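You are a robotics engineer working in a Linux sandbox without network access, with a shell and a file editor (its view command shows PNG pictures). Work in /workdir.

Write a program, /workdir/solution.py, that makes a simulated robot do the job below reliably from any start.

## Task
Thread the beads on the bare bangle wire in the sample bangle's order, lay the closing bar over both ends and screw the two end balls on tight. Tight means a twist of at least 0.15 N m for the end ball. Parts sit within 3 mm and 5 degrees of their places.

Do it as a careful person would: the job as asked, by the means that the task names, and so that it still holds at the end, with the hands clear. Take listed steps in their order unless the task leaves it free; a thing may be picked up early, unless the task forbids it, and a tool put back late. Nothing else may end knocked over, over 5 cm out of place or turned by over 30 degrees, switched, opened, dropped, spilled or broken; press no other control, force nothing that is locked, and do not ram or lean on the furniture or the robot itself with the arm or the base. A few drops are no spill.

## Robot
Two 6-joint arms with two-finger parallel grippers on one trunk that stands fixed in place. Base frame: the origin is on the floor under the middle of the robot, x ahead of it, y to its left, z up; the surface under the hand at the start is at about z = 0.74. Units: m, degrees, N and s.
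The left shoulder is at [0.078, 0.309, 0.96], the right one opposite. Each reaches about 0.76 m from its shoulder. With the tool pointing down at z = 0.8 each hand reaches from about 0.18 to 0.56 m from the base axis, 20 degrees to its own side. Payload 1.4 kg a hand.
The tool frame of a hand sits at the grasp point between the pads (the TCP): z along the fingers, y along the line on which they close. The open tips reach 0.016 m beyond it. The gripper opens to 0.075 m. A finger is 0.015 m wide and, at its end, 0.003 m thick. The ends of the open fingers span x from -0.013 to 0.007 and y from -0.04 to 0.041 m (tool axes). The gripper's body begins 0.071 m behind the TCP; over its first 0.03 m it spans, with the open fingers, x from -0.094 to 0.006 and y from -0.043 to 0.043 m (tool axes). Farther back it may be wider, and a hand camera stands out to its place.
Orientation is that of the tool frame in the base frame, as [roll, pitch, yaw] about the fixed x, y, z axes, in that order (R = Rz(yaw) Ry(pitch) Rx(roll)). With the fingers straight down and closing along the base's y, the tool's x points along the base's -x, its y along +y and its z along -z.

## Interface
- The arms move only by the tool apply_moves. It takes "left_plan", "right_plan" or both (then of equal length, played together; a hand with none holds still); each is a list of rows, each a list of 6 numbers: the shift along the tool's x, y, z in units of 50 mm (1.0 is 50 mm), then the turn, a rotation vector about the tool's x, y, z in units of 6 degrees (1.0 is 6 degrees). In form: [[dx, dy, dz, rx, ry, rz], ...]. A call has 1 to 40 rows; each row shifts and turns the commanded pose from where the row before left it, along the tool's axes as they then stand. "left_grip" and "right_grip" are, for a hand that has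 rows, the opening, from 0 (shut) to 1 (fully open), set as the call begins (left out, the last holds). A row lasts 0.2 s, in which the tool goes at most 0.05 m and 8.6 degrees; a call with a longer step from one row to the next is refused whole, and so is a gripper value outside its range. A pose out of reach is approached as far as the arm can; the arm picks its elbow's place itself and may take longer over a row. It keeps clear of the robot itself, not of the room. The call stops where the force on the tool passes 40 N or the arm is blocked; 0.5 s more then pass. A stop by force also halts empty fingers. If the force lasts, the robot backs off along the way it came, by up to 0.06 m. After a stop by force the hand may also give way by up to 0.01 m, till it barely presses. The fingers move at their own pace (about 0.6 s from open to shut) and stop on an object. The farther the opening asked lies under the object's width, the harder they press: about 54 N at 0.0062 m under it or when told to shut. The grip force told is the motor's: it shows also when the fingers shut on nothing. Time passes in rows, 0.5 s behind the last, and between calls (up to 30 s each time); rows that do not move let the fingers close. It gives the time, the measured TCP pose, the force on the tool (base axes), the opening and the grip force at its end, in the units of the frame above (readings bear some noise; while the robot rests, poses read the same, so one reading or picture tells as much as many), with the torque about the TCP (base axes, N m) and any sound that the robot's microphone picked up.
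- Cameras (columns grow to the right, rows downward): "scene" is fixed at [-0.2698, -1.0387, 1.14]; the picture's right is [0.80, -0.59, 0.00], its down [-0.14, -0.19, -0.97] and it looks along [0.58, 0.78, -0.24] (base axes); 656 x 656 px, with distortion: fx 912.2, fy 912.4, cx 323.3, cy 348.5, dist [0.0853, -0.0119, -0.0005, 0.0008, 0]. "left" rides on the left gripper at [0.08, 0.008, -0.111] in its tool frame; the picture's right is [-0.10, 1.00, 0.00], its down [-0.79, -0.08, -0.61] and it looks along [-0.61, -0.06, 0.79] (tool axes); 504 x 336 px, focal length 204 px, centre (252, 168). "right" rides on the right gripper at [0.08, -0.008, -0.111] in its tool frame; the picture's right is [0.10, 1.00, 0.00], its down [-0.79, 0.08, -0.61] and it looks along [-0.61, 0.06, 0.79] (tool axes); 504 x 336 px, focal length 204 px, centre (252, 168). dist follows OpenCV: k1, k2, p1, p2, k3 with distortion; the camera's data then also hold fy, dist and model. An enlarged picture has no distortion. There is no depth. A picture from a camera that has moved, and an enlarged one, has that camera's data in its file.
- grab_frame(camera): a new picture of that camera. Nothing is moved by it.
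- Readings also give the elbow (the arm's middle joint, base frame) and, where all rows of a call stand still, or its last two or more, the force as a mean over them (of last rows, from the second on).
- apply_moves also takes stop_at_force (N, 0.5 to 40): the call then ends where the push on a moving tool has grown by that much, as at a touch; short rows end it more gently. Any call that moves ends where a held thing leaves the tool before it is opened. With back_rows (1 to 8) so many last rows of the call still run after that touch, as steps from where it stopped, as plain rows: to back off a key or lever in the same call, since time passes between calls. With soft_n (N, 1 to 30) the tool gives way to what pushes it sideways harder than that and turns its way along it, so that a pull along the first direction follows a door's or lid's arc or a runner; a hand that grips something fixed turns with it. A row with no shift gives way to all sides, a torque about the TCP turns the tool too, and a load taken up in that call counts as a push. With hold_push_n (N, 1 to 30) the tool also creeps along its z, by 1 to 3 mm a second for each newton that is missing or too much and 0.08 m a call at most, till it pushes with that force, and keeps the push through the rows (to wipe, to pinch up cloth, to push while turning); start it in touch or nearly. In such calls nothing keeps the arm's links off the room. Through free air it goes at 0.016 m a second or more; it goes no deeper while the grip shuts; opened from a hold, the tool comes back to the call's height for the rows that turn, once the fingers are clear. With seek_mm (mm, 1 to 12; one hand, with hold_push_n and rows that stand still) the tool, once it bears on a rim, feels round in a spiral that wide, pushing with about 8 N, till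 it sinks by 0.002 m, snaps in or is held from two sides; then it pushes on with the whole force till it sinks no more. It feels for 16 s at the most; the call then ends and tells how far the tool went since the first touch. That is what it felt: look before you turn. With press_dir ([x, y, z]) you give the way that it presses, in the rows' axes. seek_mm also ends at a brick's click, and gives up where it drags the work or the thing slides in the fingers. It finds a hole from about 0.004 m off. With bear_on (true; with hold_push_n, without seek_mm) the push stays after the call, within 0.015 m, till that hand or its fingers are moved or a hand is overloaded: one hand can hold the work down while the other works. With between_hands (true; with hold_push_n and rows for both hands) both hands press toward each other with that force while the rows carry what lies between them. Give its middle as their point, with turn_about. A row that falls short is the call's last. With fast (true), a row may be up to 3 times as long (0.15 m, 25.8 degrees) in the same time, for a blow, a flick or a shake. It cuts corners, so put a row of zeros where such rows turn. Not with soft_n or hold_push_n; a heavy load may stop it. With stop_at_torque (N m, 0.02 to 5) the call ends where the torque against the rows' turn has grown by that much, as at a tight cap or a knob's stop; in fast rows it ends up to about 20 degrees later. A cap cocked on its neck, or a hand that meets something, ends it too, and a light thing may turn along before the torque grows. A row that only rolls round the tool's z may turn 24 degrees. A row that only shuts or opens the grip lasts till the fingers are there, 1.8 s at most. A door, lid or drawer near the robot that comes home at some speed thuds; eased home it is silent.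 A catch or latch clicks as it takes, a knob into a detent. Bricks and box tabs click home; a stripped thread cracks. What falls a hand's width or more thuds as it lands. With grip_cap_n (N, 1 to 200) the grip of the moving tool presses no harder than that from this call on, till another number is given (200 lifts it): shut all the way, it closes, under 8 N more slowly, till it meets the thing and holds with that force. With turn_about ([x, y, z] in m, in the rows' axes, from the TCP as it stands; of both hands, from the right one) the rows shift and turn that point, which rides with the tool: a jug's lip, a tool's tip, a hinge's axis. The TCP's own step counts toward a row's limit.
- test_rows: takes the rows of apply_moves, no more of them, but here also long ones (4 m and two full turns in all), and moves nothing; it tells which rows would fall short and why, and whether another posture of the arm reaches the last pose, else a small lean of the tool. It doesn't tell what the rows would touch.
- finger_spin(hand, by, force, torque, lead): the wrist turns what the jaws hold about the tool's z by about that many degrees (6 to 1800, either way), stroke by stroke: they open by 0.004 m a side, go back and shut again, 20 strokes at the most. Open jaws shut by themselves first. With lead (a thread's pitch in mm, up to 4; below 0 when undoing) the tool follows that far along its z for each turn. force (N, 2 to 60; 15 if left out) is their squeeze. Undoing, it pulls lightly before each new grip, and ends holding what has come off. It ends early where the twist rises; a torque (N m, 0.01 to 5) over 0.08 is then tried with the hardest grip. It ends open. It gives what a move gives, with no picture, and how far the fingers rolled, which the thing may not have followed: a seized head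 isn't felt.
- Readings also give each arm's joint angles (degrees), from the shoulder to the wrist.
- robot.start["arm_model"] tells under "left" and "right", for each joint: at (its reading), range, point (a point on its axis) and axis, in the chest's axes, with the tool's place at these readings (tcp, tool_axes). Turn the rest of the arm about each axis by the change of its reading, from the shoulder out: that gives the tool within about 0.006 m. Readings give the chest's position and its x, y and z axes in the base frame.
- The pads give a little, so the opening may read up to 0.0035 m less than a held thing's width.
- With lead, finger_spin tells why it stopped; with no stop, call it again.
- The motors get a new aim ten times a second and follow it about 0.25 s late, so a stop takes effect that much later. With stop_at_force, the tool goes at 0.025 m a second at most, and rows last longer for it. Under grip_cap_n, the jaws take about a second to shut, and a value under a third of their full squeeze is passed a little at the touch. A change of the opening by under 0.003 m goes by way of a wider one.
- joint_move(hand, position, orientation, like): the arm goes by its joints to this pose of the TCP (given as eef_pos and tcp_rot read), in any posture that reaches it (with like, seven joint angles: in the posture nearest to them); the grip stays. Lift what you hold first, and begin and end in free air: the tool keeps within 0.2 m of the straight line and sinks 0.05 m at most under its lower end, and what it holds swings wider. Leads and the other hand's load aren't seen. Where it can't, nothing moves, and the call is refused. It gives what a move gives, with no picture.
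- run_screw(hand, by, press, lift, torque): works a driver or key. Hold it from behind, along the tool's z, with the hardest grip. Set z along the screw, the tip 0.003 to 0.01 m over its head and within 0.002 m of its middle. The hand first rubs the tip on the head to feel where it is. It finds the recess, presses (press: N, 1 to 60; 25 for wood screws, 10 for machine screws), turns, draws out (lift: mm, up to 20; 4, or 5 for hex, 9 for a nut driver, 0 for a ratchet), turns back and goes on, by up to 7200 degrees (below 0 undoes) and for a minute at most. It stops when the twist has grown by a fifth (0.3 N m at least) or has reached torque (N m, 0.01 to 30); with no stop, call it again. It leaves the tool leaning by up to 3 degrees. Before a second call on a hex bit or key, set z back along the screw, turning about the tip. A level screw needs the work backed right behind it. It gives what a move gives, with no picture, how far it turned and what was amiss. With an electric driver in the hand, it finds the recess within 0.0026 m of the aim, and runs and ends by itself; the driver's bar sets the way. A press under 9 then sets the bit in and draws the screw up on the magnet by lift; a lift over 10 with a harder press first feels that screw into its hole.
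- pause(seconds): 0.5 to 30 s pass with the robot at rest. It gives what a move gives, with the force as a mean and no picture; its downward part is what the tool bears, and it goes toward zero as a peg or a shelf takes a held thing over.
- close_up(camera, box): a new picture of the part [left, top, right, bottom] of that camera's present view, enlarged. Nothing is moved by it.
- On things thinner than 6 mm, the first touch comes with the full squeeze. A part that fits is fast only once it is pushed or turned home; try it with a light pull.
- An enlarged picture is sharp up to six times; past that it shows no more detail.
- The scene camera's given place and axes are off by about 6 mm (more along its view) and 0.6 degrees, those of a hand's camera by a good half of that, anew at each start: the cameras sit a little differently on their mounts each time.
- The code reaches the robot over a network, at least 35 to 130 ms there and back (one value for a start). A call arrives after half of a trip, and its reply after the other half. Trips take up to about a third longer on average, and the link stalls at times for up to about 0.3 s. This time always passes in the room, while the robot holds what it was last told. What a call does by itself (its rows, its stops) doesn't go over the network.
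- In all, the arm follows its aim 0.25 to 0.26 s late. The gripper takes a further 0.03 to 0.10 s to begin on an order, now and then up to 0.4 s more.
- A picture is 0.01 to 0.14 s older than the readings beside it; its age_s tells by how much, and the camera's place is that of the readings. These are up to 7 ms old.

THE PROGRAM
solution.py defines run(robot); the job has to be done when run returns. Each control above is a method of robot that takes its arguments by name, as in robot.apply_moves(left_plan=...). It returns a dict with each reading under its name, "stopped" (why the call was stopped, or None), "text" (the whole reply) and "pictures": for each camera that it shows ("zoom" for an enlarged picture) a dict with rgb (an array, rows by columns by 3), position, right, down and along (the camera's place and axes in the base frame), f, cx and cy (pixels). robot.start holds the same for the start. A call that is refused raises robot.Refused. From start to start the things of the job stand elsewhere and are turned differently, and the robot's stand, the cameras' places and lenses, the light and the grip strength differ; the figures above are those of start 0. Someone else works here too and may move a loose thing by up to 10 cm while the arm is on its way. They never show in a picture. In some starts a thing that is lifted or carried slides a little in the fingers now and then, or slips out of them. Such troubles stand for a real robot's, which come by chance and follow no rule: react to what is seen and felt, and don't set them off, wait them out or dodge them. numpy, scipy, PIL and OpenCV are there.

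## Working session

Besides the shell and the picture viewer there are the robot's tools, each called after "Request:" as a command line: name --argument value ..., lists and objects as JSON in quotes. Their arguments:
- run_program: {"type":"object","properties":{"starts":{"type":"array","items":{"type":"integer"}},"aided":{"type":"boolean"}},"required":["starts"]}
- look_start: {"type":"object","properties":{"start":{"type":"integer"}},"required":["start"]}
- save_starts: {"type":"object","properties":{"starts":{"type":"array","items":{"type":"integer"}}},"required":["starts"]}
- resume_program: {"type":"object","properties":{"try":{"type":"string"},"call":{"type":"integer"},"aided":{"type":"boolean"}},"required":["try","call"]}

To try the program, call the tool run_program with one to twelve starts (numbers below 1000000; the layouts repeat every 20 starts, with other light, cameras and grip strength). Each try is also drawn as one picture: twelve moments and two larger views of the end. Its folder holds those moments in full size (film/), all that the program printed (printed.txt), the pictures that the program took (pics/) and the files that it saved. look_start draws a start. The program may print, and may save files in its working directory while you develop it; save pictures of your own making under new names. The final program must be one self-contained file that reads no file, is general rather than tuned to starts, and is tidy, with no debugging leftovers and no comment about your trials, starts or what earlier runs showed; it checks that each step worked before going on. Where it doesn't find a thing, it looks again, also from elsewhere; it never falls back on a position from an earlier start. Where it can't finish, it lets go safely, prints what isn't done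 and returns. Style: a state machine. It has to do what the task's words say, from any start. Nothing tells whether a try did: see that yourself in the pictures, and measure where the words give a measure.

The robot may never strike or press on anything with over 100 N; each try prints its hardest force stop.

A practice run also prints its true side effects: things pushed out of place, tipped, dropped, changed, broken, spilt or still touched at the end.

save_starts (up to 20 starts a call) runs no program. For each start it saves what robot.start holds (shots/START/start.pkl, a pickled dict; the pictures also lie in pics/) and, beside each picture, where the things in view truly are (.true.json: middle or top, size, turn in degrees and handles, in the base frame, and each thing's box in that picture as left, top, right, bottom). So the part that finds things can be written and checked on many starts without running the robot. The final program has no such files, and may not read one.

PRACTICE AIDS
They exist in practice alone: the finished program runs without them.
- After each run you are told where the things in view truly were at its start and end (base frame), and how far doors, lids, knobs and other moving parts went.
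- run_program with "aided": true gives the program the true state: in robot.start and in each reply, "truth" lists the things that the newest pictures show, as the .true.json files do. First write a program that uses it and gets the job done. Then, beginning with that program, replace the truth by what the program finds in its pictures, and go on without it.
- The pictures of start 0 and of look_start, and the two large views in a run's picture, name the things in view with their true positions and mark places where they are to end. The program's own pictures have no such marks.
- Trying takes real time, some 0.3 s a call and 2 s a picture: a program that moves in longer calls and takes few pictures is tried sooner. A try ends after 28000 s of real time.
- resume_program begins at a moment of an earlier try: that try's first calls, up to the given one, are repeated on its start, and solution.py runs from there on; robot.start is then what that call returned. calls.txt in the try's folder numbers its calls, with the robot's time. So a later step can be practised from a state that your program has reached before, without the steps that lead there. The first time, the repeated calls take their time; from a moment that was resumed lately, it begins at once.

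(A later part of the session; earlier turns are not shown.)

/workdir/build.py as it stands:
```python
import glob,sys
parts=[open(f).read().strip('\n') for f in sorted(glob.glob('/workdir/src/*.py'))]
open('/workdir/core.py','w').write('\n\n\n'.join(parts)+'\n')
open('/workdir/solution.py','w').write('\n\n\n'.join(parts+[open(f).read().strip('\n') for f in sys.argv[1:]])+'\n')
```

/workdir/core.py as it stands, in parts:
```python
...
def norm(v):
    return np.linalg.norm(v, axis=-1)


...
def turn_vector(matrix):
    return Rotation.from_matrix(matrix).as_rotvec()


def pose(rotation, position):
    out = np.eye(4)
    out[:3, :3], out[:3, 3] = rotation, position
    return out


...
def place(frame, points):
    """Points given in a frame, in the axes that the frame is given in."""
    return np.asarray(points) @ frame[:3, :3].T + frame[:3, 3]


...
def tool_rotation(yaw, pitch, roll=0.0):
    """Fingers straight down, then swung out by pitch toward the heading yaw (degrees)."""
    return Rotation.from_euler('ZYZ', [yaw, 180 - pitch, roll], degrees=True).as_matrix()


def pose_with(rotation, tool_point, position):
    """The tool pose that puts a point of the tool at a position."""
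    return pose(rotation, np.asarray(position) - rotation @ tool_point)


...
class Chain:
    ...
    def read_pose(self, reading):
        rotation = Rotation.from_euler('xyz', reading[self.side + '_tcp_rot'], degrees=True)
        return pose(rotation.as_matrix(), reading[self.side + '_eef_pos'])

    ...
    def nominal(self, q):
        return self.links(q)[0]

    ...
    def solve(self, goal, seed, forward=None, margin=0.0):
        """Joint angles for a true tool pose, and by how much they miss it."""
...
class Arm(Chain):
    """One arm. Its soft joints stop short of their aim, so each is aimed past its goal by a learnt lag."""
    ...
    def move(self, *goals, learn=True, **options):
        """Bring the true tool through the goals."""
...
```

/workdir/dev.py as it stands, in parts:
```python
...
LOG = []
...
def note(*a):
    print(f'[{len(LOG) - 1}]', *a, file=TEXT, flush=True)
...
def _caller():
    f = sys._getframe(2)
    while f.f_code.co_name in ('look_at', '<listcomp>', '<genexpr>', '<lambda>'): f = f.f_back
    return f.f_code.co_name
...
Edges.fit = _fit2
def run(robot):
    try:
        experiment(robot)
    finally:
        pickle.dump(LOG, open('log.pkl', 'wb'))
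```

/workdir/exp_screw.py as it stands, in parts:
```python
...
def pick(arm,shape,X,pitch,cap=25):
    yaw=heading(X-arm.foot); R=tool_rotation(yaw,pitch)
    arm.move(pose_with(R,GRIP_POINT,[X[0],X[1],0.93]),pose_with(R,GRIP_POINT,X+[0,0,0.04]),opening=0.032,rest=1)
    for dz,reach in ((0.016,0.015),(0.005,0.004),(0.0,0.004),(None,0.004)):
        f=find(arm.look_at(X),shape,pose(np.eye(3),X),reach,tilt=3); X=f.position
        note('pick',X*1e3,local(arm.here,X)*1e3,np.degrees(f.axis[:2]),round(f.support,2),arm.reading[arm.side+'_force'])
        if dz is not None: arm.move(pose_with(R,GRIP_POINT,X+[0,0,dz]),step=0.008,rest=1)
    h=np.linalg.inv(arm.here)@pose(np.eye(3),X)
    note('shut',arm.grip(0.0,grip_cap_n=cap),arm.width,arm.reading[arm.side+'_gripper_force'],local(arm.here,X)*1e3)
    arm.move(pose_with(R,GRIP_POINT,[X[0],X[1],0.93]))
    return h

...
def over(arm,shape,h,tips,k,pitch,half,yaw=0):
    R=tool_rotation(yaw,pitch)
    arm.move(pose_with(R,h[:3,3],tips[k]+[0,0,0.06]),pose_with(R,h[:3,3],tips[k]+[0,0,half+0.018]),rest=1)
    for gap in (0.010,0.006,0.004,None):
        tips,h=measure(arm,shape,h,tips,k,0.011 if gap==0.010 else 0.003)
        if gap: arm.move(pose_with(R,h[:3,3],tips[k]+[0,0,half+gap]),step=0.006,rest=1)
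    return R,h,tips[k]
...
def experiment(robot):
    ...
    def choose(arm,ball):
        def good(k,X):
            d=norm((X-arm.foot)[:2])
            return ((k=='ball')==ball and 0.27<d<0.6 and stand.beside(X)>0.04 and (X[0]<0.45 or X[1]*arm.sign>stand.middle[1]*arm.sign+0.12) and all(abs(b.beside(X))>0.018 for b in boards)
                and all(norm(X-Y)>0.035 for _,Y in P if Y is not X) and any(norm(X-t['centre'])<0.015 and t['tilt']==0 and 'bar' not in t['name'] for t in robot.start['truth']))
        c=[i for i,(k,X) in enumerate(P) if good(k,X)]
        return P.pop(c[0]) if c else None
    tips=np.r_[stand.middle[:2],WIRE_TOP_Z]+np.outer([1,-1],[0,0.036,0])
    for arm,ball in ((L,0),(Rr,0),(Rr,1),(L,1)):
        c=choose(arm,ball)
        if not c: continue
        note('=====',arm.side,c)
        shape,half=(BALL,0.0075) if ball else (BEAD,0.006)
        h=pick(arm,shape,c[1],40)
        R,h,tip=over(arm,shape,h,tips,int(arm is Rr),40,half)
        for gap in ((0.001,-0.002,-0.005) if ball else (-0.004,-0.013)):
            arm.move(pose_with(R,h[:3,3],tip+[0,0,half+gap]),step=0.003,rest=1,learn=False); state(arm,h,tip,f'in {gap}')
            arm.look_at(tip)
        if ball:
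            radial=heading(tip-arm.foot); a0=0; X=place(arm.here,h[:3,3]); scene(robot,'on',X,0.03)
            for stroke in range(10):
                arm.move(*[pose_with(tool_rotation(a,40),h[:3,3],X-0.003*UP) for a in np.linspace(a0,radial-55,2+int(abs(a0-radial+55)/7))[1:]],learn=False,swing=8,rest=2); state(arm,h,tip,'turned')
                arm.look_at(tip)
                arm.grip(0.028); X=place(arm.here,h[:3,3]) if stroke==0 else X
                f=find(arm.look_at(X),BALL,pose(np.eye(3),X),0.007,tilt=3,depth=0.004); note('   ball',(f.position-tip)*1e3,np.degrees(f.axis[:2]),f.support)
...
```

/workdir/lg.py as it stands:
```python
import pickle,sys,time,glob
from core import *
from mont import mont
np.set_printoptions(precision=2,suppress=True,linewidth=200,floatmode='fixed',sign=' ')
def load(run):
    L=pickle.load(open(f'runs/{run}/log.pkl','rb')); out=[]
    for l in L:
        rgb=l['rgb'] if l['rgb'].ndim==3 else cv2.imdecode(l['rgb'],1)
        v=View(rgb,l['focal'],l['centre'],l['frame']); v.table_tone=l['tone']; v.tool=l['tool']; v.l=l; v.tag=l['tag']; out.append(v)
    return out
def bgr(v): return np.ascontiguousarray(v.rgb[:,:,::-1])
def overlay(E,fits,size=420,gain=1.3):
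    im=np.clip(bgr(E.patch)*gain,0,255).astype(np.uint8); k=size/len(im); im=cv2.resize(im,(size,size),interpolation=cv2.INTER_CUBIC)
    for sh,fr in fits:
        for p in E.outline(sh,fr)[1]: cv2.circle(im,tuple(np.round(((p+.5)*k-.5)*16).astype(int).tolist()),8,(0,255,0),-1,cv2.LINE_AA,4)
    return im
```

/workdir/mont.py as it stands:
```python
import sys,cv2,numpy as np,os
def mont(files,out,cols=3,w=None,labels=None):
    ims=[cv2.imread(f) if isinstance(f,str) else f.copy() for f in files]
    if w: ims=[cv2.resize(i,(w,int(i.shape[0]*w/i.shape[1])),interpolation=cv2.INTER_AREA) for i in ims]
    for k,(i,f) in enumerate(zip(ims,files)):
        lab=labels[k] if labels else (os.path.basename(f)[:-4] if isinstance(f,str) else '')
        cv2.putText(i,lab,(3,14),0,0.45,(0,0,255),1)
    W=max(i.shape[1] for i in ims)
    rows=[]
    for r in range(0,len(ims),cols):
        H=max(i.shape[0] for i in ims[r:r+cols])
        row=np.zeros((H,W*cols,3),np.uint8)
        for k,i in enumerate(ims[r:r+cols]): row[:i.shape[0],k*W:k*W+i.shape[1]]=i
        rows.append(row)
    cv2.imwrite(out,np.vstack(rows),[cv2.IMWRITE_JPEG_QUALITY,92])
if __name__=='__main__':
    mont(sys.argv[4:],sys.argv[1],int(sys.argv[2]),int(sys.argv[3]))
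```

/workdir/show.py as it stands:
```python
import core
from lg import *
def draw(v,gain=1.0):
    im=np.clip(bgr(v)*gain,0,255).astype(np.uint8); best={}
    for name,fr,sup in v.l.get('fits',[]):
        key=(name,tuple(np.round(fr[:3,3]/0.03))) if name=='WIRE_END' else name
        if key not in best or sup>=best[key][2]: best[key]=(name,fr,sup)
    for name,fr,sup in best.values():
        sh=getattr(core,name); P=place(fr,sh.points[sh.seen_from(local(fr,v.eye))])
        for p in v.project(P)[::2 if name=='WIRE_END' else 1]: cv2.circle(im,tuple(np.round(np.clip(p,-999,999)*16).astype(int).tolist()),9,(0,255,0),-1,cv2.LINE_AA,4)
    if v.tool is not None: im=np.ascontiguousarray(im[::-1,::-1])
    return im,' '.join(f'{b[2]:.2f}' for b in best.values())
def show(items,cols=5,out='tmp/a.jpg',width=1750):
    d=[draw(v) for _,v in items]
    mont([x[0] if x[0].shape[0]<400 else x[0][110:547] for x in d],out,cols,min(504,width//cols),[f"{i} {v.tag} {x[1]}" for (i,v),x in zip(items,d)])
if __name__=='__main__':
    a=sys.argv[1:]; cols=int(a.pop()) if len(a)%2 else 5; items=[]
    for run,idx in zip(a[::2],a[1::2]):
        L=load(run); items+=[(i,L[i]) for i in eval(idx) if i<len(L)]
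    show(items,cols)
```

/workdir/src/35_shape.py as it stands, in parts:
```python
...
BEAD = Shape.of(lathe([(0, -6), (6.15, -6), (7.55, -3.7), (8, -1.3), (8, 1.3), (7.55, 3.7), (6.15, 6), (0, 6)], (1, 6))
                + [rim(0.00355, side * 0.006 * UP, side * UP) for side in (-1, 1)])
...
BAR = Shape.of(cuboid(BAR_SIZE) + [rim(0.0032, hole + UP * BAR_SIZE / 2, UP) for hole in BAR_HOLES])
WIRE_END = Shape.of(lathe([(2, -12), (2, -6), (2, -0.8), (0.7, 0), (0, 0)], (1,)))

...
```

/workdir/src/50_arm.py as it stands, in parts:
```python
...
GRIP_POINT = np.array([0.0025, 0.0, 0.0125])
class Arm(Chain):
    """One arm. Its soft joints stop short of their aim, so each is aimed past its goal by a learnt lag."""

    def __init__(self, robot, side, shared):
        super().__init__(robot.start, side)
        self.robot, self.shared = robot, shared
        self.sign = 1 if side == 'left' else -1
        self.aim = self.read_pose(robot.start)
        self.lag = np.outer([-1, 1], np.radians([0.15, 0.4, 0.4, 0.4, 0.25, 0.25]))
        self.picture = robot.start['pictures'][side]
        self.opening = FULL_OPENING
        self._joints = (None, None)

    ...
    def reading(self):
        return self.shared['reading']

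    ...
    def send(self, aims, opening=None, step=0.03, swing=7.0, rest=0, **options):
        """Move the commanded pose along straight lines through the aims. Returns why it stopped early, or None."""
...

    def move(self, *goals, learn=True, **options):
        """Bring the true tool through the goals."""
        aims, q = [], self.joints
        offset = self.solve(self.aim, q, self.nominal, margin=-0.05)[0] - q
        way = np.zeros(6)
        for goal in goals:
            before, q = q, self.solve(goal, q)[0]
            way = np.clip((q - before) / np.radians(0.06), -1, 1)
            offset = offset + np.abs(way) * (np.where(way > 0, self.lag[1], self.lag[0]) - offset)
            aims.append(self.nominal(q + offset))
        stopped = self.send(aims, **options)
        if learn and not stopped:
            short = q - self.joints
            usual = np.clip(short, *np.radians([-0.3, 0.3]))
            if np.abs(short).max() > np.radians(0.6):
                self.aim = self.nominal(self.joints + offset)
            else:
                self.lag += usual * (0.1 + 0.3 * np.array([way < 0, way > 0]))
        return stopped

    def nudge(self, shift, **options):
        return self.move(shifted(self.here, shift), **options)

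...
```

Request:
run_program --starts '[0,6]'

```text
start 0: the program ran to its end; ended at 644 s after 172 calls; force stops 0; side effects: none; picture: runs/010_start0/film.png
truly, at the start (base frame, m): teal bead middle [0.436, -0.423, 0.746], turned 170.0 degrees; white bead middle [0.319, -0.256, 0.746], turned -151.0 degrees; pink bead middle [0.463, 0.197, 0.753], turned -137.0 degrees; yellow bead middle [0.604, -0.072, 0.746], turned -130.0 degrees; white bead middle [0.708, -0.31, 0.746], turned 76.0 degrees; purple bead middle [0.375, 0.134, 0.746], turned 119.0 degrees; teal bead middle [0.554, -0.345, 0.753], turned 118.0 degrees; white bead middle [0.403, -0.029, 0.746], turned 104.0 degrees; pink bead middle [0.337, 0.032, 0.746], turned -112.0 degrees; yellow bead middle [0.42, 0.022, 0.746], turned 65.0 degrees; white bead middle [0.619, -0.274, 0.746], turned -125.0 degrees; purple bead middle [0.485, 0.316, 0.746], turned 163.0 degrees; closing bar middle [0.607, 0.388, 0.758], turned -56.0 degrees; end ball middle [0.397, -0.084, 0.747], turned -155.0 degrees; end ball middle [0.35, -0.089, 0.747], turned -29.0 degrees; orange bead middle [0.454, -0.277, 0.753], turned -90.0 degrees
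truly, at the end (base frame, m): teal bead middle [0.436, -0.423, 0.746], turned 170.0 degrees; white bead middle [0.319, -0.256, 0.746], turned -151.0 degrees; pink bead middle [0.463, 0.197, 0.753], turned -137.0 degrees; yellow bead middle [0.604, -0.072, 0.746], turned -130.0 degrees; white bead middle [0.708, -0.31, 0.746], turned 76.0 degrees; purple bead middle [0.375, 0.134, 0.746], turned 119.0 degrees; teal bead middle [0.554, -0.345, 0.753], turned 118.0 degrees; white bead middle [0.403, -0.029, 0.746], turned 104.0 degrees; pink bead middle [0.337, 0.032, 0.746], turned -112.0 degrees; yellow bead middle [0.42, 0.022, 0.746], turned 65.0 degrees; white bead middle [0.619, -0.274, 0.746], turned -125.0 degrees; purple bead middle [0.485, 0.316, 0.746], turned 163.0 degrees; closing bar middle [0.607, 0.388, 0.758], turned -56.0 degrees; end ball middle [0.397, -0.084, 0.747], turned -155.0 degrees; end ball middle [0.35, -0.089, 0.747], turned -29.0 degrees; orange bead middle [0.454, -0.277, 0.753], turned -90.0 degrees

start 6: the program ran to its end; ended at 649 s after 172 calls; force stops 0; side effects: none; picture: runs/010_start6/film.png
truly, at the start (base frame, m): teal bead middle [0.59, -0.29, 0.753], turned -131.0 degrees; white bead middle [0.373, -0.279, 0.746], turned -29.0 degrees; pink bead middle [0.803, 0.261, 0.746], turned 65.0 degrees; yellow bead middle [0.585, -0.199, 0.753], turned 49.0 degrees; white bead middle [0.59, -0.127, 0.748], turned 178.0 degrees; purple bead middle [0.477, 0.047, 0.753], turned 121.0 degrees; teal bead middle [0.414, -0.057, 0.746], turned -17.0 degrees; white bead middle [0.46, 0.299, 0.746], turned 106.0 degrees; pink bead middle [0.507, 0.116, 0.753], turned 76.0 degrees; yellow bead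 middle [0.345, -0.068, 0.746], turned 163.0 degrees; white bead middle [0.372, -0.325, 0.746], turned -175.0 degrees; purple bead middle [0.668, 0.042, 0.746], turned -87.0 degrees; closing bar middle [0.464, 0.391, 0.758], turned -102.0 degrees; end ball middle [0.378, 0.1, 0.747], turned -122.0 degrees; end ball middle [0.385, -0.147, 0.747], turned 4.0 degrees; red bead middle [0.488, -0.175, 0.753], turned -89.0 degrees
truly, at the end (base frame, m): teal bead middle [0.59, -0.29, 0.753], turned -131.0 degrees; white bead middle [0.373, -0.279, 0.746], turned -29.0 degrees; pink bead middle [0.803, 0.261, 0.746], turned 65.0 degrees; yellow bead middle [0.585, -0.199, 0.753], turned 49.0 degrees; white bead middle [0.59, -0.127, 0.748], turned 178.0 degrees; purple bead middle [0.477, 0.047, 0.753], turned 121.0 degrees; teal bead middle [0.414, -0.057, 0.746], turned -17.0 degrees; pink bead middle [0.507, 0.116, 0.753], turned 76.0 degrees; yellow bead middle [0.345, -0.068, 0.746], turned 163.0 degrees; white bead middle [0.372, -0.325, 0.746], turned -175.0 degrees; purple bead middle [0.668, 0.042, 0.746], turned -87.0 degrees; closing bar middle [0.464, 0.391, 0.758], turned -102.0 degrees; end ball middle [0.378, 0.1, 0.747], turned -122.0 degrees; end ball middle [0.385, -0.147, 0.747], turned 4.0 degrees; small parts board middle [0.464, 0.391, 0.748], turned -102.0 degrees; orange bead middle [0.492, -0.281, 0.753], turned -89.0 degrees
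```

```bash
cd /workdir && cat runs/010_start*/trace.txt
```

```text
[-1] left A [-0.12 -0.15 -0.66  0.04 -0.08 -0.20] [ 0.15  0.41  0.23  0.31  0.21  0.16] [ 3.03 -0.70  5.16] [ 1.03  1.03  2.62]
[-1] left B [-0.04  0.06 -0.75 -0.00 -0.12 -0.36] [ 0.04  0.11  0.14  0.12  0.10  0.11] [ 3.08 -1.56  4.13] [ 0.43  0.45  0.43]
[-1] left C [ 0.03  0.38 -1.14  0.11  0.01 -0.34] [ 0.07  0.09  0.10  0.14  0.11  0.11] [ 4.14 -2.36  3.93] [ 0.41  0.47  0.56]
[-1] left D [ 0.14  0.73 -1.06  0.42  0.25 -0.09] [ 0.06  0.10  0.21  0.26  0.08  0.12] [ 2.51 -1.84  0.14] [ 0.61  0.50  0.68]
[-1] left E [ 0.01  0.27 -1.05  0.21 -0.08 -0.22] [ 0.05  0.08  0.12  0.14  0.10  0.14] [ 3.43 -2.18  3.92] [ 0.54  0.45  0.76]
[-1] right A [-0.04  0.09  0.00  0.03 -0.18 -0.02] [ 0.17  0.41  0.27  0.36  0.21  0.19] [-0.21  0.09 -0.85] [ 0.89  0.97  2.71]
[-1] right B [ 0.02  0.29 -0.24  0.03 -0.11 -0.02] [ 0.05  0.14  0.18  0.19  0.09  0.06] [ 0.58  0.90 -0.85] [ 0.62  0.36  0.65]
[-1] right C [ 0.05  0.54 -0.42 -0.03 -0.12 -0.03] [ 0.05  0.08  0.14  0.18  0.08  0.09] [ 1.34  1.56 -1.64] [ 0.42  0.39  0.65]
[-1] right D [ 0.14  1.01 -0.37  0.23  0.17  0.16] [ 0.07  0.11  0.16  0.17  0.11  0.13] [ 0.01  0.85 -5.91] [ 0.57  0.66  1.01]
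[-1] right E [ 0.04  0.48 -0.22 -0.05 -0.20 -0.02] [ 0.05  0.06  0.09  0.13  0.09  0.12] [ 0.53  1.31 -2.33] [ 0.32  0.42  0.66]
[-1] left A [-0.01 -0.22 -0.89  0.49 -0.09 -0.08] [ 0.20  0.44  0.24  0.31  0.23  0.21] [ 2.14 -1.33  6.21] [ 1.02  1.27  2.76]
[-1] left B [ 0.01  0.03 -1.18  0.79 -0.11 -0.26] [ 0.05  0.14  0.18  0.14  0.09  0.11] [ 2.14 -1.47  5.49] [ 0.52  0.31  0.99]
[-1] left C [-0.04  0.04 -1.34  0.94 -0.18 -0.32] [ 0.09  0.11  0.23  0.25  0.14  0.12] [ 2.43 -1.34  6.11] [ 0.55  0.59  0.86]
[-1] left D [ 0.00  0.31 -1.18  1.17 -0.00 -0.14] [ 0.12  0.11  0.14  0.10  0.18  0.10] [ 0.98 -0.48  2.65] [ 0.53  0.73  1.12]
[-1] left E [-0.11 -0.02 -1.39  1.07 -0.37 -0.30] [ 0.06  0.09  0.33  0.33  0.12  0.15] [ 2.25 -1.23  6.56] [ 0.46  0.44  1.33]
[-1] right A [ 0.44 -0.43  0.50 -0.11  0.10  0.36] [ 0.18  0.42  0.30  0.28  0.20  0.23] [-2.99  2.29  0.50] [ 1.08  1.19  2.94]
[-1] right B [ 0.49 -0.34  0.43 -0.05  0.00  0.50] [ 0.08  0.10  0.21  0.16  0.12  0.09] [-3.18  3.08  0.10] [ 0.50  0.54  0.70]
[-1] right C [ 0.58 -0.11  0.18 -0.14  0.09  0.51] [ 0.09  0.13  0.20  0.26  0.13  0.07] [-2.17  4.22  0.10] [ 0.73  0.58  0.64]
[-1] right D [ 0.64  0.21  0.39  0.01  0.15  0.65] [ 0.10  0.11  0.11  0.19  0.16  0.07] [-3.84  3.71 -3.96] [ 0.68  0.49  0.86]
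[-1] right E [ 0.49 -0.22  0.44 -0.22  0.01  0.47] [ 0.06  0.10  0.18  0.20  0.12  0.12] [-2.74  3.36 -0.58] [ 0.56  0.48  0.95]
```

```bash
cd /workdir && ls runs/010_start0 && cat > an14.py <<'EOF'
from lg import *
o=pickle.load(open('runs/010_start6/fric.pkl','rb'))
for side,mode,q0,q,q1,F,M in o:
    if side=='left' and mode in 'AD': print(mode,np.degrees(q-q0),np.degrees(q1-q0),np.degrees(q1-q))
EOF
python3 an14.py
```

```text
calls.txt
film
film.png
fric.pkl
log.pkl
pics
printed.txt
solution.py
trace.txt
A [ 0.34  1.15 -0.93 -0.66  0.02 -0.00] [ 0.21  0.71 -1.40 -0.26 -0.04 -0.07] [-0.12 -0.44 -0.46  0.41 -0.06 -0.06]
A [-0.29 -3.50  2.20  1.69 -0.19 -0.29] [-0.26 -3.20  1.12  1.69 -0.09 -0.17] [ 0.03  0.30 -1.08  0.00  0.09  0.12]
A [-0.60  2.12 -0.62 -0.88 -0.43 -0.60] [-0.29  1.74 -1.15 -0.30 -0.11 -0.35] [ 0.31 -0.38 -0.52  0.59  0.32  0.25]
A [-0.91  1.83  0.83 -2.50 -0.67 -0.76] [-0.76  1.43 -0.04 -1.74 -0.51 -0.69] [ 0.15 -0.40 -0.86  0.76  0.17  0.08]
A [ 1.67  1.00 -3.15  3.13  0.91  1.47] [ 1.54  0.57 -4.09  3.53  0.55  1.17] [-0.12 -0.43 -0.94  0.39 -0.36 -0.30]
A [-0.84 -3.28  6.91 -2.91 -0.21 -0.53] [-0.61 -2.63  5.43 -1.94 -0.13 -0.41] [ 0.24  0.65 -1.48  0.97  0.08  0.12]
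A [ 0.60  1.16  1.14 -2.22  0.41  0.60] [ 0.37  0.60  0.16 -1.30  0.08  0.26] [-0.22 -0.56 -0.99  0.92 -0.33 -0.33]
A [-0.10 -1.14  0.69  0.98  0.13  0.05] [-0.18 -0.53 -0.16  1.13 -0.05 -0.07] [-0.07  0.61 -0.86  0.15 -0.19 -0.12]
A [ 0.08  1.25 -3.16  2.00  0.19  0.13] [ 0.11  0.55 -3.95  2.16  0.08  0.05] [ 0.03 -0.70 -0.79  0.16 -0.11 -0.07]
A [-1.15  1.60  1.05 -1.63 -0.55 -0.89] [-0.97  1.21  0.01 -0.94 -0.41 -0.79] [ 0.19 -0.38 -1.05  0.69  0.14  0.10]
A [ 0.84  0.52  2.99 -2.49  0.46  0.77] [ 0.51 -0.07  2.09 -1.78  0.02  0.31] [-0.32 -0.59 -0.90  0.71 -0.44 -0.46]
A [-0.02  0.24  0.65 -0.21  0.24  0.16] [-0.26  0.11 -0.07  0.08  0.02 -0.01] [-0.24 -0.13 -0.72  0.29 -0.22 -0.17]
A [-0.28 -1.94  0.97  1.40 -0.08 -0.27] [-0.08 -1.86  0.16  1.44 -0.06 -0.14] [ 0.20  0.08 -0.80  0.04  0.02  0.13]
A [ 0.68  0.72  2.26 -2.05  0.50  0.62] [ 0.45  0.06  1.29 -1.29  0.12  0.28] [-0.23 -0.66 -0.97  0.76 -0.38 -0.34]
D [-0.06  0.26  1.20 -1.08  0.08  0.11] [-0.02  0.71  0.00  0.17  0.17  0.04] [ 0.04  0.45 -1.20  1.25  0.09 -0.08]
D [-0.05 -1.47  2.01 -1.04 -0.10  0.07] [ 0.12 -1.15  0.71  0.05  0.14 -0.03] [ 0.17  0.32 -1.30  1.09  0.24 -0.10]
D [-0.38  0.34  0.77 -1.27 -0.36 -0.08] [-0.32  0.68 -0.43  0.00 -0.18 -0.24] [ 0.06  0.34 -1.19  1.27  0.18 -0.16]
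D [-0.08 -1.05  1.69 -1.07 -0.19  0.15] [-0.12 -0.67  0.29  0.23 -0.32  0.01] [-0.04  0.38 -1.40  1.30 -0.13 -0.13]
D [ 0.14  0.53  0.24 -1.03  0.19  0.22] [ 0.23  0.62 -0.90  0.29  0.27  0.18] [ 0.09  0.09 -1.14  1.31  0.08 -0.04]
D [-0.29 -0.67  2.53 -2.17 -0.20 -0.14] [-0.01 -0.52  1.37 -1.13  0.15 -0.17] [ 0.28  0.15 -1.15  1.04  0.35 -0.03]
D [-0.25 -0.36  1.58 -1.26 -0.33  0.06] [-0.23 -0.13  0.27 -0.08 -0.37 -0.24] [ 0.02  0.23 -1.31  1.17 -0.04 -0.30]
D [ 0.18  0.30 -0.53  0.19  0.16  0.46] [ 0.04  0.51 -1.54  1.32  0.13  0.12] [-0.14  0.22 -1.01  1.12 -0.03 -0.35]
D [ 0.53 -0.81  2.88 -2.28  0.26  0.68] [ 0.48 -0.43  1.68 -0.98  0.33  0.45] [-0.05  0.38 -1.19  1.30  0.07 -0.22]
D [-0.16  0.16 -0.44 -0.28 -0.20  0.04] [-0.29  0.51 -1.49  0.74 -0.51 -0.14] [-0.13  0.35 -1.05  1.02 -0.31 -0.19]
D [ 0.11  0.01  0.32 -0.65  0.30  0.17] [ 0.04  0.27 -0.95  0.40  0.14  0.17] [-0.07  0.25 -1.28  1.06 -0.17 -0.00]
D [ 0.26 -1.24  3.24 -1.98  0.28  0.17] [ 0.14 -0.78  1.86 -0.82  0.07  0.04] [-0.12  0.46 -1.39  1.17 -0.21 -0.13]
D [-0.51 -0.51  0.99 -0.90 -0.16 -0.41] [-0.60 -0.15  0.11  0.15 -0.27 -0.58] [-0.09  0.35 -0.88  1.05 -0.11 -0.17]
D [ 0.69 -0.10  0.38 -0.64  0.47  0.68] [ 0.68  0.32 -0.69  0.55  0.39  0.58] [-0.01  0.43 -1.07  1.19 -0.07 -0.10]
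```

```bash
cd /workdir && cat > exp.py <<'EOF'
def experiment(robot):
    shared = {'reading': robot.start}
    arm=Arm(robot,'left',shared)
    G=pose(tool_rotation(0,40),[0.44,arm.sign*0.1,0.97]); arm.move(G)
    def go(rows,n,tag,each=False):
        T0=arm.read_pose(arm.reading)
        for i in range(n):
            shared['reading']=robot.apply_moves(left_plan=rows)
            if each or i==n-1:
                D=np.linalg.inv(T0)@arm.read_pose(arm.reading); note(tag,D[:3,3]*1e3,np.degrees(turn_vector(D[:3,:3])))
    z=lambda mm:[0,0,mm/50,0,0,0]
    go([z(2)]*4,1,'pre 8')
    go([z(0)],10,'zero x10')
    go([z(0)]*10,3,'zero rows')
    go([z(0.2)]*20,1,'20 rows .2')
    go([z(0.2)],20,'20 calls .2')
    go([z(0.02)]*40,3,'120 rows .02')
    go([z(0.07)]*40,1,'40 rows .07')
    go([z(0.7)],8,'calls .7',1)
    go([z(2)],6,'calls 2',1)
    go([z(2),z(0),z(0)],6,'calls 2 +rest',1)
    go([z(-10),z(0),z(10),z(0)],8,'back forth',1)
    go([[0.2,0.2,0,0,0,0],z(0),[-0.2,-0.2,0,0,0,0],z(0)],8,'side',1)
    go([[0,0,0,.2,.2,0],z(0),[0,0,0,-.2,-.2,0],z(0)],8,'rot',1)
EOF
python3 build.py dev.py exp.py
```

```text
(no output)
```

Request:
run_program --starts '[6]'

```text
start 6: the program ran to its end; ended at 127 s after 84 calls; force stops 0; side effects: none; picture: runs/011_start6/film.png
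truly, at the start (base frame, m): teal bead middle [0.59, -0.29, 0.753], turned -131.0 degrees; white bead middle [0.373, -0.279, 0.746], turned -29.0 degrees; pink bead middle [0.803, 0.261, 0.746], turned 65.0 degrees; yellow bead middle [0.585, -0.199, 0.753], turned 49.0 degrees; white bead middle [0.59, -0.127, 0.748], turned 178.0 degrees; purple bead middle [0.477, 0.047, 0.753], turned 121.0 degrees; teal bead middle [0.414, -0.057, 0.746], turned -17.0 degrees; white bead middle [0.46, 0.299, 0.746], turned 106.0 degrees; pink bead middle [0.507, 0.116, 0.753], turned 76.0 degrees; yellow bead middle [0.345, -0.068, 0.746], turned 163.0 degrees; white bead middle [0.372, -0.325, 0.746], turned -175.0 degrees; purple bead middle [0.668, 0.042, 0.746], turned -87.0 degrees; closing bar middle [0.464, 0.391, 0.758], turned -102.0 degrees; end ball middle [0.378, 0.1, 0.747], turned -122.0 degrees; end ball middle [0.385, -0.147, 0.747], turned 4.0 degrees; red bead middle [0.488, -0.175, 0.753], turned -89.0 degrees
truly, at the end (base frame, m): teal bead middle [0.59, -0.29, 0.753], turned -131.0 degrees; white bead middle [0.373, -0.279, 0.746], turned -29.0 degrees; pink bead middle [0.803, 0.261, 0.746], turned 65.0 degrees; yellow bead middle [0.585, -0.199, 0.753], turned 49.0 degrees; white bead middle [0.59, -0.127, 0.748], turned 178.0 degrees; purple bead middle [0.477, 0.047, 0.753], turned 121.0 degrees; teal bead middle [0.414, -0.057, 0.746], turned -17.0 degrees; white bead middle [0.46, 0.299, 0.746], turned 106.0 degrees; pink bead middle [0.507, 0.116, 0.753], turned 76.0 degrees; yellow bead middle [0.345, -0.068, 0.746], turned 163.0 degrees; white bead middle [0.372, -0.325, 0.746], turned -175.0 degrees; purple bead middle [0.668, 0.042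, 0.746], turned -87.0 degrees; closing bar middle [0.464, 0.391, 0.758], turned -102.0 degrees; end ball middle [0.378, 0.1, 0.747], turned -122.0 degrees; end ball middle [0.385, -0.147, 0.747], turned 4.0 degrees; red bead middle [0.559, 0.062, 0.753], turned -98.0 degrees
```

```bash
cd /workdir && cat runs/011_start*/trace.txt
```

```text
[-1] pre 8 [-1.13 -1.41  6.64] [ 0.04  0.00 -0.08]
[-1] zero x10 [-0.32 -0.40  0.40] [-0.06 -0.10 -0.08]
[-1] zero rows [-0.77 -0.10 -0.14] [ 0.00  0.00  0.00]
[-1] 20 rows .2 [-1.22 -0.50  2.44] [ 0.07 -0.40 -0.15]
[-1] 20 calls .2 [ 0.39  0.30  4.51] [-0.10  0.10 -0.00]
[-1] 120 rows .02 [ 0.31  0.40  0.52] [-0.10 -0.00 -0.00]
[-1] 40 rows .07 [ 0.80 -0.71  3.90] [-0.04  0.10  0.08]
[-1] calls .7 [-0.06  0.10 -0.08] [ 0.00  0.00 -0.00]
[-1] calls .7 [-0.15 -0.10  0.91] [ 0.00  0.00 -0.00]
[-1] calls .7 [ 0.18 -0.41  1.93] [ 0.00  0.00 -0.00]
[-1] calls .7 [ 0.18 -0.41  1.93] [ 0.00  0.00 -0.00]
[-1] calls .7 [ 0.30 -0.71  3.01] [ 0.00  0.00 -0.00]
[-1] calls .7 [ 0.58 -1.02  3.81] [ 0.00  0.00 -0.00]
[-1] calls .7 [-0.04  0.28  4.47] [-0.10  0.10  0.00]
[-1] calls .7 [-0.34  0.38  4.59] [-0.16  0.00 -0.08]
[-1] calls 2 [ 1.27 -0.31  2.45] [-0.04  0.20  0.08]
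[-1] calls 2 [-0.37  0.17  4.09] [ 0.04 -0.10 -0.08]
[-1] calls 2 [-0.95  1.15  5.89] [-0.06 -0.10 -0.08]
[-1] calls 2 [-0.90  1.24  7.67] [ 0.04 -0.20 -0.08]
[-1] calls 2 [-0.67  1.22  9.82] [-0.06 -0.10 -0.08]
[-1] calls 2 [  0.29   1.11  12.67] [-0.16  0.00 -0.08]
[-1] calls 2 +rest [-0.50  0.28  1.59] [ 0.10 -0.00 -0.00]
[-1] calls 2 +rest [-1.51  0.66  3.35] [ 0.20 -0.20 -0.00]
[-1] calls 2 +rest [-0.66  0.25  4.98] [ 0.16 -0.00  0.08]
[-1] calls 2 +rest [-0.81  0.03  6.67] [ 0.20 -0.20 -0.00]
[-1] calls 2 +rest [-0.36  0.11  8.77] [ 0.16 -0.10  0.08]
[-1] calls 2 +rest [  0.64   0.68  11.85] [ 0.13  0.10  0.15]
[-1] back forth [-2.03 -0.69 -1.82] [ 0.17 -0.40 -0.15]
[-1] back forth [-1.33 -0.79 -0.98] [ 0.14 -0.20 -0.08]
[-1] back forth [-1.23 -0.30  0.24] [ 0.10 -0.10 -0.00]
[-1] back forth [-1.79 -0.80 -0.60] [ 0.14 -0.30 -0.08]
[-1] back forth [-0.89 -1.31  0.48] [ 0.14 -0.20 -0.08]
[-1] back forth [-1.47 -1.10 -0.21] [ 0.04 -0.10 -0.08]
[-1] back forth [-2.61 -1.20 -0.96] [ 0.17 -0.40 -0.15]
[-1] back forth [-1.53 -1.50 -0.29] [ 0.14 -0.20 -0.08]
[-1] side [-2.39  1.99  0.44] [ 0.34 -0.50 -0.08]
[-1] side [-0.61  0.99  1.30] [ 0.30 -0.20 -0.00]
[-1] side [-0.96  0.99  1.20] [ 0.30 -0.20 -0.00]
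[-1] side [-1.89  0.70 -0.37] [ 0.44 -0.40 -0.08]
[-1] side [-3.51  0.79  0.34] [ 0.37 -0.40 -0.15]
[-1] side [-1.26  0.39  1.45] [ 0.30 -0.20 -0.00]
[-1] side [-2.00 -0.21  0.11] [ 0.44 -0.40 -0.08]
[-1] side [-1.74 -0.51  1.19] [ 0.34 -0.30 -0.08]
[-1] rot [-0.02  0.20 -0.64] [-0.14  0.30  0.08]
[-1] rot [ 0.59  1.20  0.55] [-0.14  0.50  0.08]
[-1] rot [ 3.18  1.01  0.97] [-0.37  0.60  0.15]
[-1] rot [ 1.15  0.20  0.73] [-0.14  0.60  0.31]
[-1] rot [ 0.85 -0.10  0.85] [-0.14  0.50  0.31]
[-1] rot [ 3.15  1.11  2.17] [-0.37  0.70  0.15]
[-1] rot [ 2.01  0.81  1.44] [-0.24  0.60  0.31]
[-1] rot [ 1.94  1.31  1.37] [-0.34  0.60  0.08]
```

```bash
cd /workdir
python3 - <<'EOF'
p='src/50_arm.py'; s=open(p).read()
old=s[s.index("    def move(self"):s.index("    def nudge")]
new='''    def move(self, *goals, free=True, **options):
        """Bring the true tool through the goals. In free air, what it misses the last one by corrects the bias."""
        aims, q = [], self.joints
        first = q
        for goal in goals:
            before, q = q, self.solve(goal, q)[0]
            way = np.clip((q - before) / np.radians(0.12), -1, 1)
            aims.append(self.nominal(q + way * self.SLACK - self.bias))
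        stopped = self.send(aims, **options)
        self.doubt = min(self.doubt + 0.15 + (np.abs(q - first).max() / 0.15) ** 2, 6.0)
        if free and not stopped:
            miss = self.joints - q
            self.doubt += 6.0 * (np.abs(miss).max() > np.radians(0.8))
            self.doubt /= 1 + self.doubt
            self.bias += self.doubt * miss
        return stopped

    def settle(self, goal, within, tries=5):
        """Move to a pose in free air till the tool rests that near it sideways."""
        for _ in range(tries):
            self.move(goal, step=0.006)
            miss = place(self.here, GRIP_POINT) - place(goal, GRIP_POINT)
            if norm(miss * [1, 1, 0.6]) < within:
                break

'''
s=s.replace(old,new)
s=s.replace('''so each is aimed past its goal by a learnt lag."""
''','''so each is aimed past its goal."""
    SLACK = np.radians([0.17, 0.45, 0.27, 0.32, 0.22, 0.2])
''').replace("self.lag = np.outer([-1, 1], np.radians([0.15, 0.4, 0.4, 0.4, 0.25, 0.25]))","self.bias, self.doubt = np.zeros(6), 6.0")
open(p,'w').write(s)
p='src/35_shape.py'; s=open(p).read()
s=s.replace("[(2, -12), (2, -6), (2, -0.8), (0.7, 0), (0, 0)]","[(1.97, -12), (1.97, -5.9), (1.95, -0.8), (0.7, 0), (0, 0)]"); open(p,'w').write(s)
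s=open('exp_screw.py').read()
s=s.replace('learn=False','free=False')
s=s.replace("arm.move(pose_with(R,GRIP_POINT,X+[0,0,dz]),step=0.008,rest=1)","arm.settle(pose_with(R,GRIP_POINT if shape is BEAD else np.array([.002,0,.0108]),X+[0,0,dz]),0.001 if dz==0 else 0.003)")
s=s.replace("arm.move(pose_with(R,h[:3,3],tips[k]+[0,0,half+gap]),step=0.006,rest=1)","arm.settle(pose_with(R,h[:3,3],tips[k]+[0,0,half+gap]),0.0015)")
s=s.replace("(0.010,0.006,0.004,None)","(0.010,0.005,None)")
s=s.replace("        for gap in ((0.001,-0.002,-0.005)","        arm.settle(pose_with(R,h[:3,3],tip+[0,0,half+0.002]),0.0007)\n        for gap in ((-0.001,-0.003,-0.005,-0.007)")
s=s.replace("((L,0),(Rr,0),(Rr,1),(L,1))","((Rr,1),(L,1))")
open('exp.py','w').write(s)
s=open('dev.py').read()
s=s.replace("def run(robot):",'''MOVES = []
_move = Arm.move
def _move2(self, *goals, **kw):
    q0 = self.joints; b = self.bias.copy()
    r = _move(self, *goals, **kw)
    MOVES.append((self.side, len(goals), kw.get('free', True), q0, self.solve(goals[-1], self.joints)[0], self.joints, b, (self.here - goals[-1])[:3, 3]))
    extra = [l for l in self.reading['text'].split('\\n') if l and not l.startswith(('clock', 'left_', 'right_', 'chest', 'left joints', 'right joints', 'stops so far'))]
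    if extra: note('!!', _caller(), ' | '.join(extra)[:200])
    return r
Arm.move = _move2
def run(robot):''').replace("        pickle.dump(LOG","        pickle.dump(MOVES, open('moves.pkl', 'wb'))\n        pickle.dump(LOG")
open('dev.py','w').write(s)
EOF
sed -i 's/\[::2 if name==.WIRE_END. else 1\]/[::3 if name=="WIRE_END" else 1]/' show.py
python3 build.py dev.py exp.py
```

```text
(no output)
```

Request:
run_program --starts '[0,6]' --aided true

```text
start 0: the program ran to its end; ended at 76 s after 78 calls; force stops 0; side effects: none; picture: runs/012_start0/film.png
truly, at the start (base frame, m): teal bead middle [0.436, -0.423, 0.746], turned 170.0 degrees; white bead middle [0.319, -0.256, 0.746], turned -151.0 degrees; pink bead middle [0.463, 0.197, 0.753], turned -137.0 degrees; yellow bead middle [0.604, -0.072, 0.746], turned -130.0 degrees; white bead middle [0.708, -0.31, 0.746], turned 76.0 degrees; purple bead middle [0.375, 0.134, 0.746], turned 119.0 degrees; teal bead middle [0.554, -0.345, 0.753], turned 118.0 degrees; white bead middle [0.403, -0.029, 0.746], turned 104.0 degrees; pink bead middle [0.337, 0.032, 0.746], turned -112.0 degrees; yellow bead middle [0.42, 0.022, 0.746], turned 65.0 degrees; white bead middle [0.619, -0.274, 0.746], turned -125.0 degrees; purple bead middle [0.485, 0.316, 0.746], turned 163.0 degrees; closing bar middle [0.607, 0.388, 0.758], turned -56.0 degrees; end ball middle [0.397, -0.084, 0.747], turned -155.0 degrees; end ball middle [0.35, -0.089, 0.747], turned -29.0 degrees; orange bead middle [0.454, -0.277, 0.753], turned -90.0 degrees
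truly, at the end (base frame, m): teal bead middle [0.436, -0.423, 0.746], turned 170.0 degrees; white bead middle [0.319, -0.256, 0.746], turned -151.0 degrees; pink bead middle [0.463, 0.197, 0.753], turned -137.0 degrees; yellow bead middle [0.604, -0.072, 0.746], turned -130.0 degrees; white bead middle [0.708, -0.31, 0.746], turned 76.0 degrees; purple bead middle [0.375, 0.134, 0.746], turned 119.0 degrees; teal bead middle [0.554, -0.345, 0.753], turned 118.0 degrees; white bead middle [0.403, -0.029, 0.746], turned 104.0 degrees; pink bead middle [0.337, 0.032, 0.746], turned -112.0 degrees; yellow bead middle [0.42, 0.022, 0.746], turned 65.0 degrees; white bead middle [0.619, -0.274, 0.746], turned -125.0 degrees; purple bead middle [0.485, 0.316, 0.746], turned 163.0 degrees; closing bar middle [0.607, 0.388, 0.758], turned -56.0 degrees; end ball middle [0.804, -0.146, 0.748], turned -86.0 degrees; end ball middle [0.35, -0.089, 0.747], turned -29.0 degrees; bare bangle wire middle [0.498, -0.05, 0.821], turned -90.0 degrees

start 6: the program ran to its end; ended at 192 s after 143 calls; force stops 0; side effects: wb ballr is still touched; picture: runs/012_start6/film.png
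truly, at the start (base frame, m): teal bead middle [0.59, -0.29, 0.753], turned -131.0 degrees; white bead middle [0.373, -0.279, 0.746], turned -29.0 degrees; pink bead middle [0.803, 0.261, 0.746], turned 65.0 degrees; yellow bead middle [0.585, -0.199, 0.753], turned 49.0 degrees; white bead middle [0.59, -0.127, 0.748], turned 178.0 degrees; purple bead middle [0.477, 0.047, 0.753], turned 121.0 degrees; teal bead middle [0.414, -0.057, 0.746], turned -17.0 degrees; white bead middle [0.46, 0.299, 0.746], turned 106.0 degrees; pink bead middle [0.507, 0.116, 0.753], turned 76.0 degrees; yellow bead middle [0.345, -0.068, 0.746], turned 163.0 degrees; white bead middle [0.372, -0.325, 0.746], turned -175.0 degrees; purple bead middle [0.668, 0.042, 0.746], turned -87.0 degrees; closing bar middle [0.464, 0.391, 0.758], turned -102.0 degrees; end ball middle [0.378, 0.1, 0.747], turned -122.0 degrees; end ball middle [0.385, -0.147, 0.747], turned 4.0 degrees; red bead middle [0.488, -0.175, 0.753], turned -89.0 degrees
truly, at the end (base frame, m): teal bead middle [0.59, -0.29, 0.753], turned -131.0 degrees; white bead middle [0.373, -0.279, 0.746], turned -29.0 degrees; pink bead middle [0.803, 0.261, 0.746], turned 65.0 degrees; yellow bead middle [0.585, -0.199, 0.753], turned 49.0 degrees; white bead middle [0.59, -0.127, 0.748], turned 178.0 degrees; purple bead middle [0.477, 0.047, 0.753], turned 121.0 degrees; teal bead middle [0.414, -0.057, 0.746], turned -17.0 degrees; pink bead middle [0.507, 0.116, 0.753], turned 76.0 degrees; yellow bead middle [0.345, -0.068, 0.746], turned 163.0 degrees; white bead middle [0.372, -0.325, 0.746], turned -175.0 degrees; purple bead middle [0.668, 0.042, 0.746], turned -87.0 degrees; closing bar middle [0.464, 0.391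, 0.758], turned -102.0 degrees; end ball middle [0.378, 0.1, 0.747], turned -122.0 degrees; end ball middle [0.547, -0.087, 0.872], turned 51.0 degrees; bare bangle wire middle [0.548, -0.051, 0.821], turned -91.0 degrees; bangle vice middle [0.548, -0.051, 0.76], turned -91.0 degrees
```

```bash
cd /workdir && for s in 0 6; do sed 's/array//g' runs/012_start$s/trace.txt | grep -v 'pick' | cut -c1-170 | head -30; done
```

```text
[23] ===== right ('ball', ([ 0.39, -0.08,  0.75]))
[27] shut None 0.0151 20.8 [ 1.95  0.30  9.62]
[29] meas [  0.24   1.67  22.69] range [ 0.87 -2.69] [ 0.93  0.70  0.72] tip [489.26 -85.03 870.06] [  0.06 -72.00   0.12] h [ 1.04 -0.20 10.80] [ 1.20  0.32]
[31] meas [-1.24  1.16 16.97] range [ 1.54  2.74] [ 0.94  0.69  0.71] tip [490.40 -86.29 870.17] [ -0.03 -72.00  -0.08] h [ 1.38 -0.23 10.38] [ 1.19 -0.32]
[33] meas [ 0.63 -0.52 12.08] range [ 1.33  1.36] [ 0.93  0.60  0.72] tip [489.15 -85.51 870.55] [  0.04 -72.00   0.11] h [ 1.55 -0.31 10.13] [ 1.54  0.17]
[33] in -0.001 [ 1.37 -1.00  7.26] -0.4 [-1.7, -1.9, -0.1] [-0.04, 0.01, -0.01] 0.0151 None []
[34] in -0.003 [ 0.41  0.47  6.87] -0.1 [-1.0, -0.1, 2.3] [-0.02, 0.15, 0.03] 0.0151 None []
[35] in -0.005 [ 1.55  0.22  7.03] -0.2 [3.3, 2.6, 2.8] [-0.08, 0.17, 0.01] 0.0151 None []
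[36] in -0.007 [ 2.52  1.51  6.48] -0.3 [-1.4, -0.3, 2.5] [-0.04, 0.11, 0.02] 0.0151 None []
[38] turned [ 5.45  1.17  5.28] -29.0 [-1.0, -1.7, 0.5] [0.0, 0.0, 0.04] 0.0151 None []
[40]    ball [ 3.03 -4.96  0.05] [ 5.65  2.23] 0.30392156862745096
[40] back [ 6.34  0.47  6.06] 81.5 [-5.7, 0.0, -0.7] [0.01, -0.05, 0.0] 0.0281 None []
[41]    ball [ 6.81 -0.13  5.04] [ 0.40  1.33] 0.24509803921568626
[23] ===== right ('ball', ([ 0.38, -0.15,  0.75]))
[27] shut None 0.015 23.5 [  0.29   0.21  10.19]
[29] meas [-0.75 -4.17 24.50] range [-0.99 -1.25] [ 0.93  0.92  0.58] tip [541.45 -89.32 865.78] [ -0.08 -72.00  -0.18] h [-1.39 -0.07 12.56] [ 0.97 -0.00]
[31] meas [ 3.45 -0.79 18.08] range [-0.51 -0.89] [ 0.94  0.94  0.58] tip [540.54 -88.54 865.83] [ -0.06 -72.00  -0.15] h [-2.76  0.25 15.08] [ 1.82 -0.27]
[33] meas [-0.06  0.43 11.06] range [-1.08 -1.15] [ 0.93  0.89  0.63] tip [540.39 -88.44 866.16] [ -0.05 -72.00  -0.14] h [-2.97  0.26 15.43] [ 2.42 -0.65]
[33] in -0.001 [ 0.30  0.00  6.10] -0.4 [-0.4, -0.8, 1.7] [-0.05, 0.02, 0.04] 0.015 None []
[34] in -0.003 [ 0.38 -0.35  5.88] -0.1 [-1.5, -0.9, 0.5] [-0.02, -0.02, -0.02] 0.015 None []
[35] in -0.005 [ 1.65 -0.68  5.58] -0.1 [2.7, 1.8, 2.0] [-0.01, 0.1, 0.03] 0.015 None []
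[36] in -0.007 [ 1.96 -0.98  5.20] -0.0 [1.0, 0.6, 3.9] [0.03, 0.04, 0.0] 0.015 None []
[38] turned [ 2.38 -0.57  5.41] -31.4 [-2.4, -2.8, 0.5] [-0.06, -0.02, 0.03] 0.0149 None []
[40]    ball [ 4.04 -1.40  4.67] [ 5.41 -1.94] 0.6568627450980392
[40] back [ 1.55 -0.32  6.36] 78.8 [-4.5, -0.5, -0.3] [-0.07, 0.03, -0.01] 0.0278 None []
[41]    ball [ 1.64 -7.57  6.60] [ 1.49  1.16] 0.7647058823529411
[41] shut [ 3.14 -7.05  6.96] 78.8 [1.1, 1.4, 1.1] [-0.06, -0.07, -0.03] 0.015 None []
[41] turned [-1.15 -2.46  6.99] -30.2 [-5.0, -3.6, -0.6] [0.04, -0.08, 0.06] 0.015 None []
[43]    ball [ 3.06 -2.80  4.48] [ 7.68 -4.96] 0.6372549019607843
[43] back [ 1.03 -7.67  6.53] 78.7 [-5.1, 0.5, -1.3] [-0.03, -0.02, -0.01] 0.0282 None []
[44]    ball [ 1.57 -7.16  6.38] [ 0.54  1.69] 0.8137254901960784
[44] shut [ 2.31 -6.84  6.29] 78.7 [0.6, 0.1, 0.8] [-0.06, -0.07, 0.04] 0.0146 None []
[44] turned [-0.43 -1.69  6.82] -30.3 [-0.9, 1.7, 2.4] [-0.03, 0.11, 0.03] 0.0146 None []
[46]    ball [ 4.05 -3.81  4.80] [ 1.79 -5.67] 0.5784313725490197
[46] back [ 2.41 -7.01  6.13] 78.5 [-2.8, 0.0, -0.2] [0.02, -0.01, 0.0] 0.0286 None []
[47]    ball [ 1.76 -7.06  6.21] [ 0.38  1.59] 0.8529411764705882
[47] shut [ 1.28 -6.54  5.91] 78.7 [2.3, 0.2, 0.7] [-0.01, -0.05, 0.02] 0.015 None []
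[47] turned [-0.23 -0.89  6.15] -30.3 [-4.3, -1.0, 0.8] [0.06, -0.01, 0.03] 0.015 None []
[49]    ball [-1.32 -0.99  6.96] [ 1.24 -1.25] 0.7647058823529411
[49] back [ 0.94 -7.59  6.25] 78.9 [-3.5, -0.3, -0.2] [-0.03, -0.04, -0.02] 0.028 None []
[50]    ball [ 1.78 -7.49  5.74] [ 0.68  1.67] 0.8431372549019608
[50] shut [ 2.22 -7.81  5.84] 79.0 [1.4, 0.1, 1.1] [-0.03, 0.02, -0.04] 0.0146 None []
[50] turned [-1.29 -1.60  6.31] -30.0 [-1.2, 0.0, 1.3] [0.05, 0.06, 0.02] 0.0146 None []
```

```bash
cd /workdir && grep -A1 'back\|shut' runs/012_start6/trace.txt | grep 'ball\|turned' | tail -12 | cut -c1-120; python3 show.py 012_start0 "[32,34,35,37,39]" 012_start6 "[27,28,32,34,37,39,40,41,43,47,49,53,59,65,68]" 5
```

```text
[50] turned [-1.29 -1.60  6.31] -30.0 [-1.2, 0.0, 1.3] [0.05, 0.06, 0.02] 0.0146 None []
[53]    ball [ 1.95 -7.74  5.14] [ 0.80  1.48] 0.803921568627451
[53] turned [ 0.17 -0.63  6.15] -30.3 [-3.6, -1.1, 1.0] [-0.04, 0.03, 0.08] 0.0147 None []
[56]    ball [ 2.00 -7.64  5.12] [ 0.96  1.28] 0.8333333333333334
[56] turned [-0.45 -1.36  5.88] -30.7 [2.5, 4.0, 2.1] [0.02, 0.04, 0.07] 0.0147 None []
[59]    ball [ 2.35 -7.76  5.65] [ 1.16  1.74] 0.8235294117647058
[59] turned [ 0.03 -1.56  4.50] -30.6 [-10.3, -6.1, -0.2] [0.06, -0.08, 0.0] 0.0149 None []
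[62]    ball [ 1.97 -7.38  5.18] [ 0.38  1.63] 0.803921568627451
[62] turned [-0.15 -2.09  4.77] -30.6 [-3.6, -1.8, -0.7] [0.07, 0.0, 0.04] 0.0147 None []
[65]    ball [ 2.24 -8.04  5.36] [-0.33  1.37] 0.8431372549019608
[65] turned [ 0.29 -1.27  5.10] -30.7 [-3.5, -1.0, 0.4] [0.02, 0.06, 0.05] 0.0149 None []
[68]    ball [ 2.14 -7.59  4.42] [ 0.43  1.97] 0.8431372549019608
```

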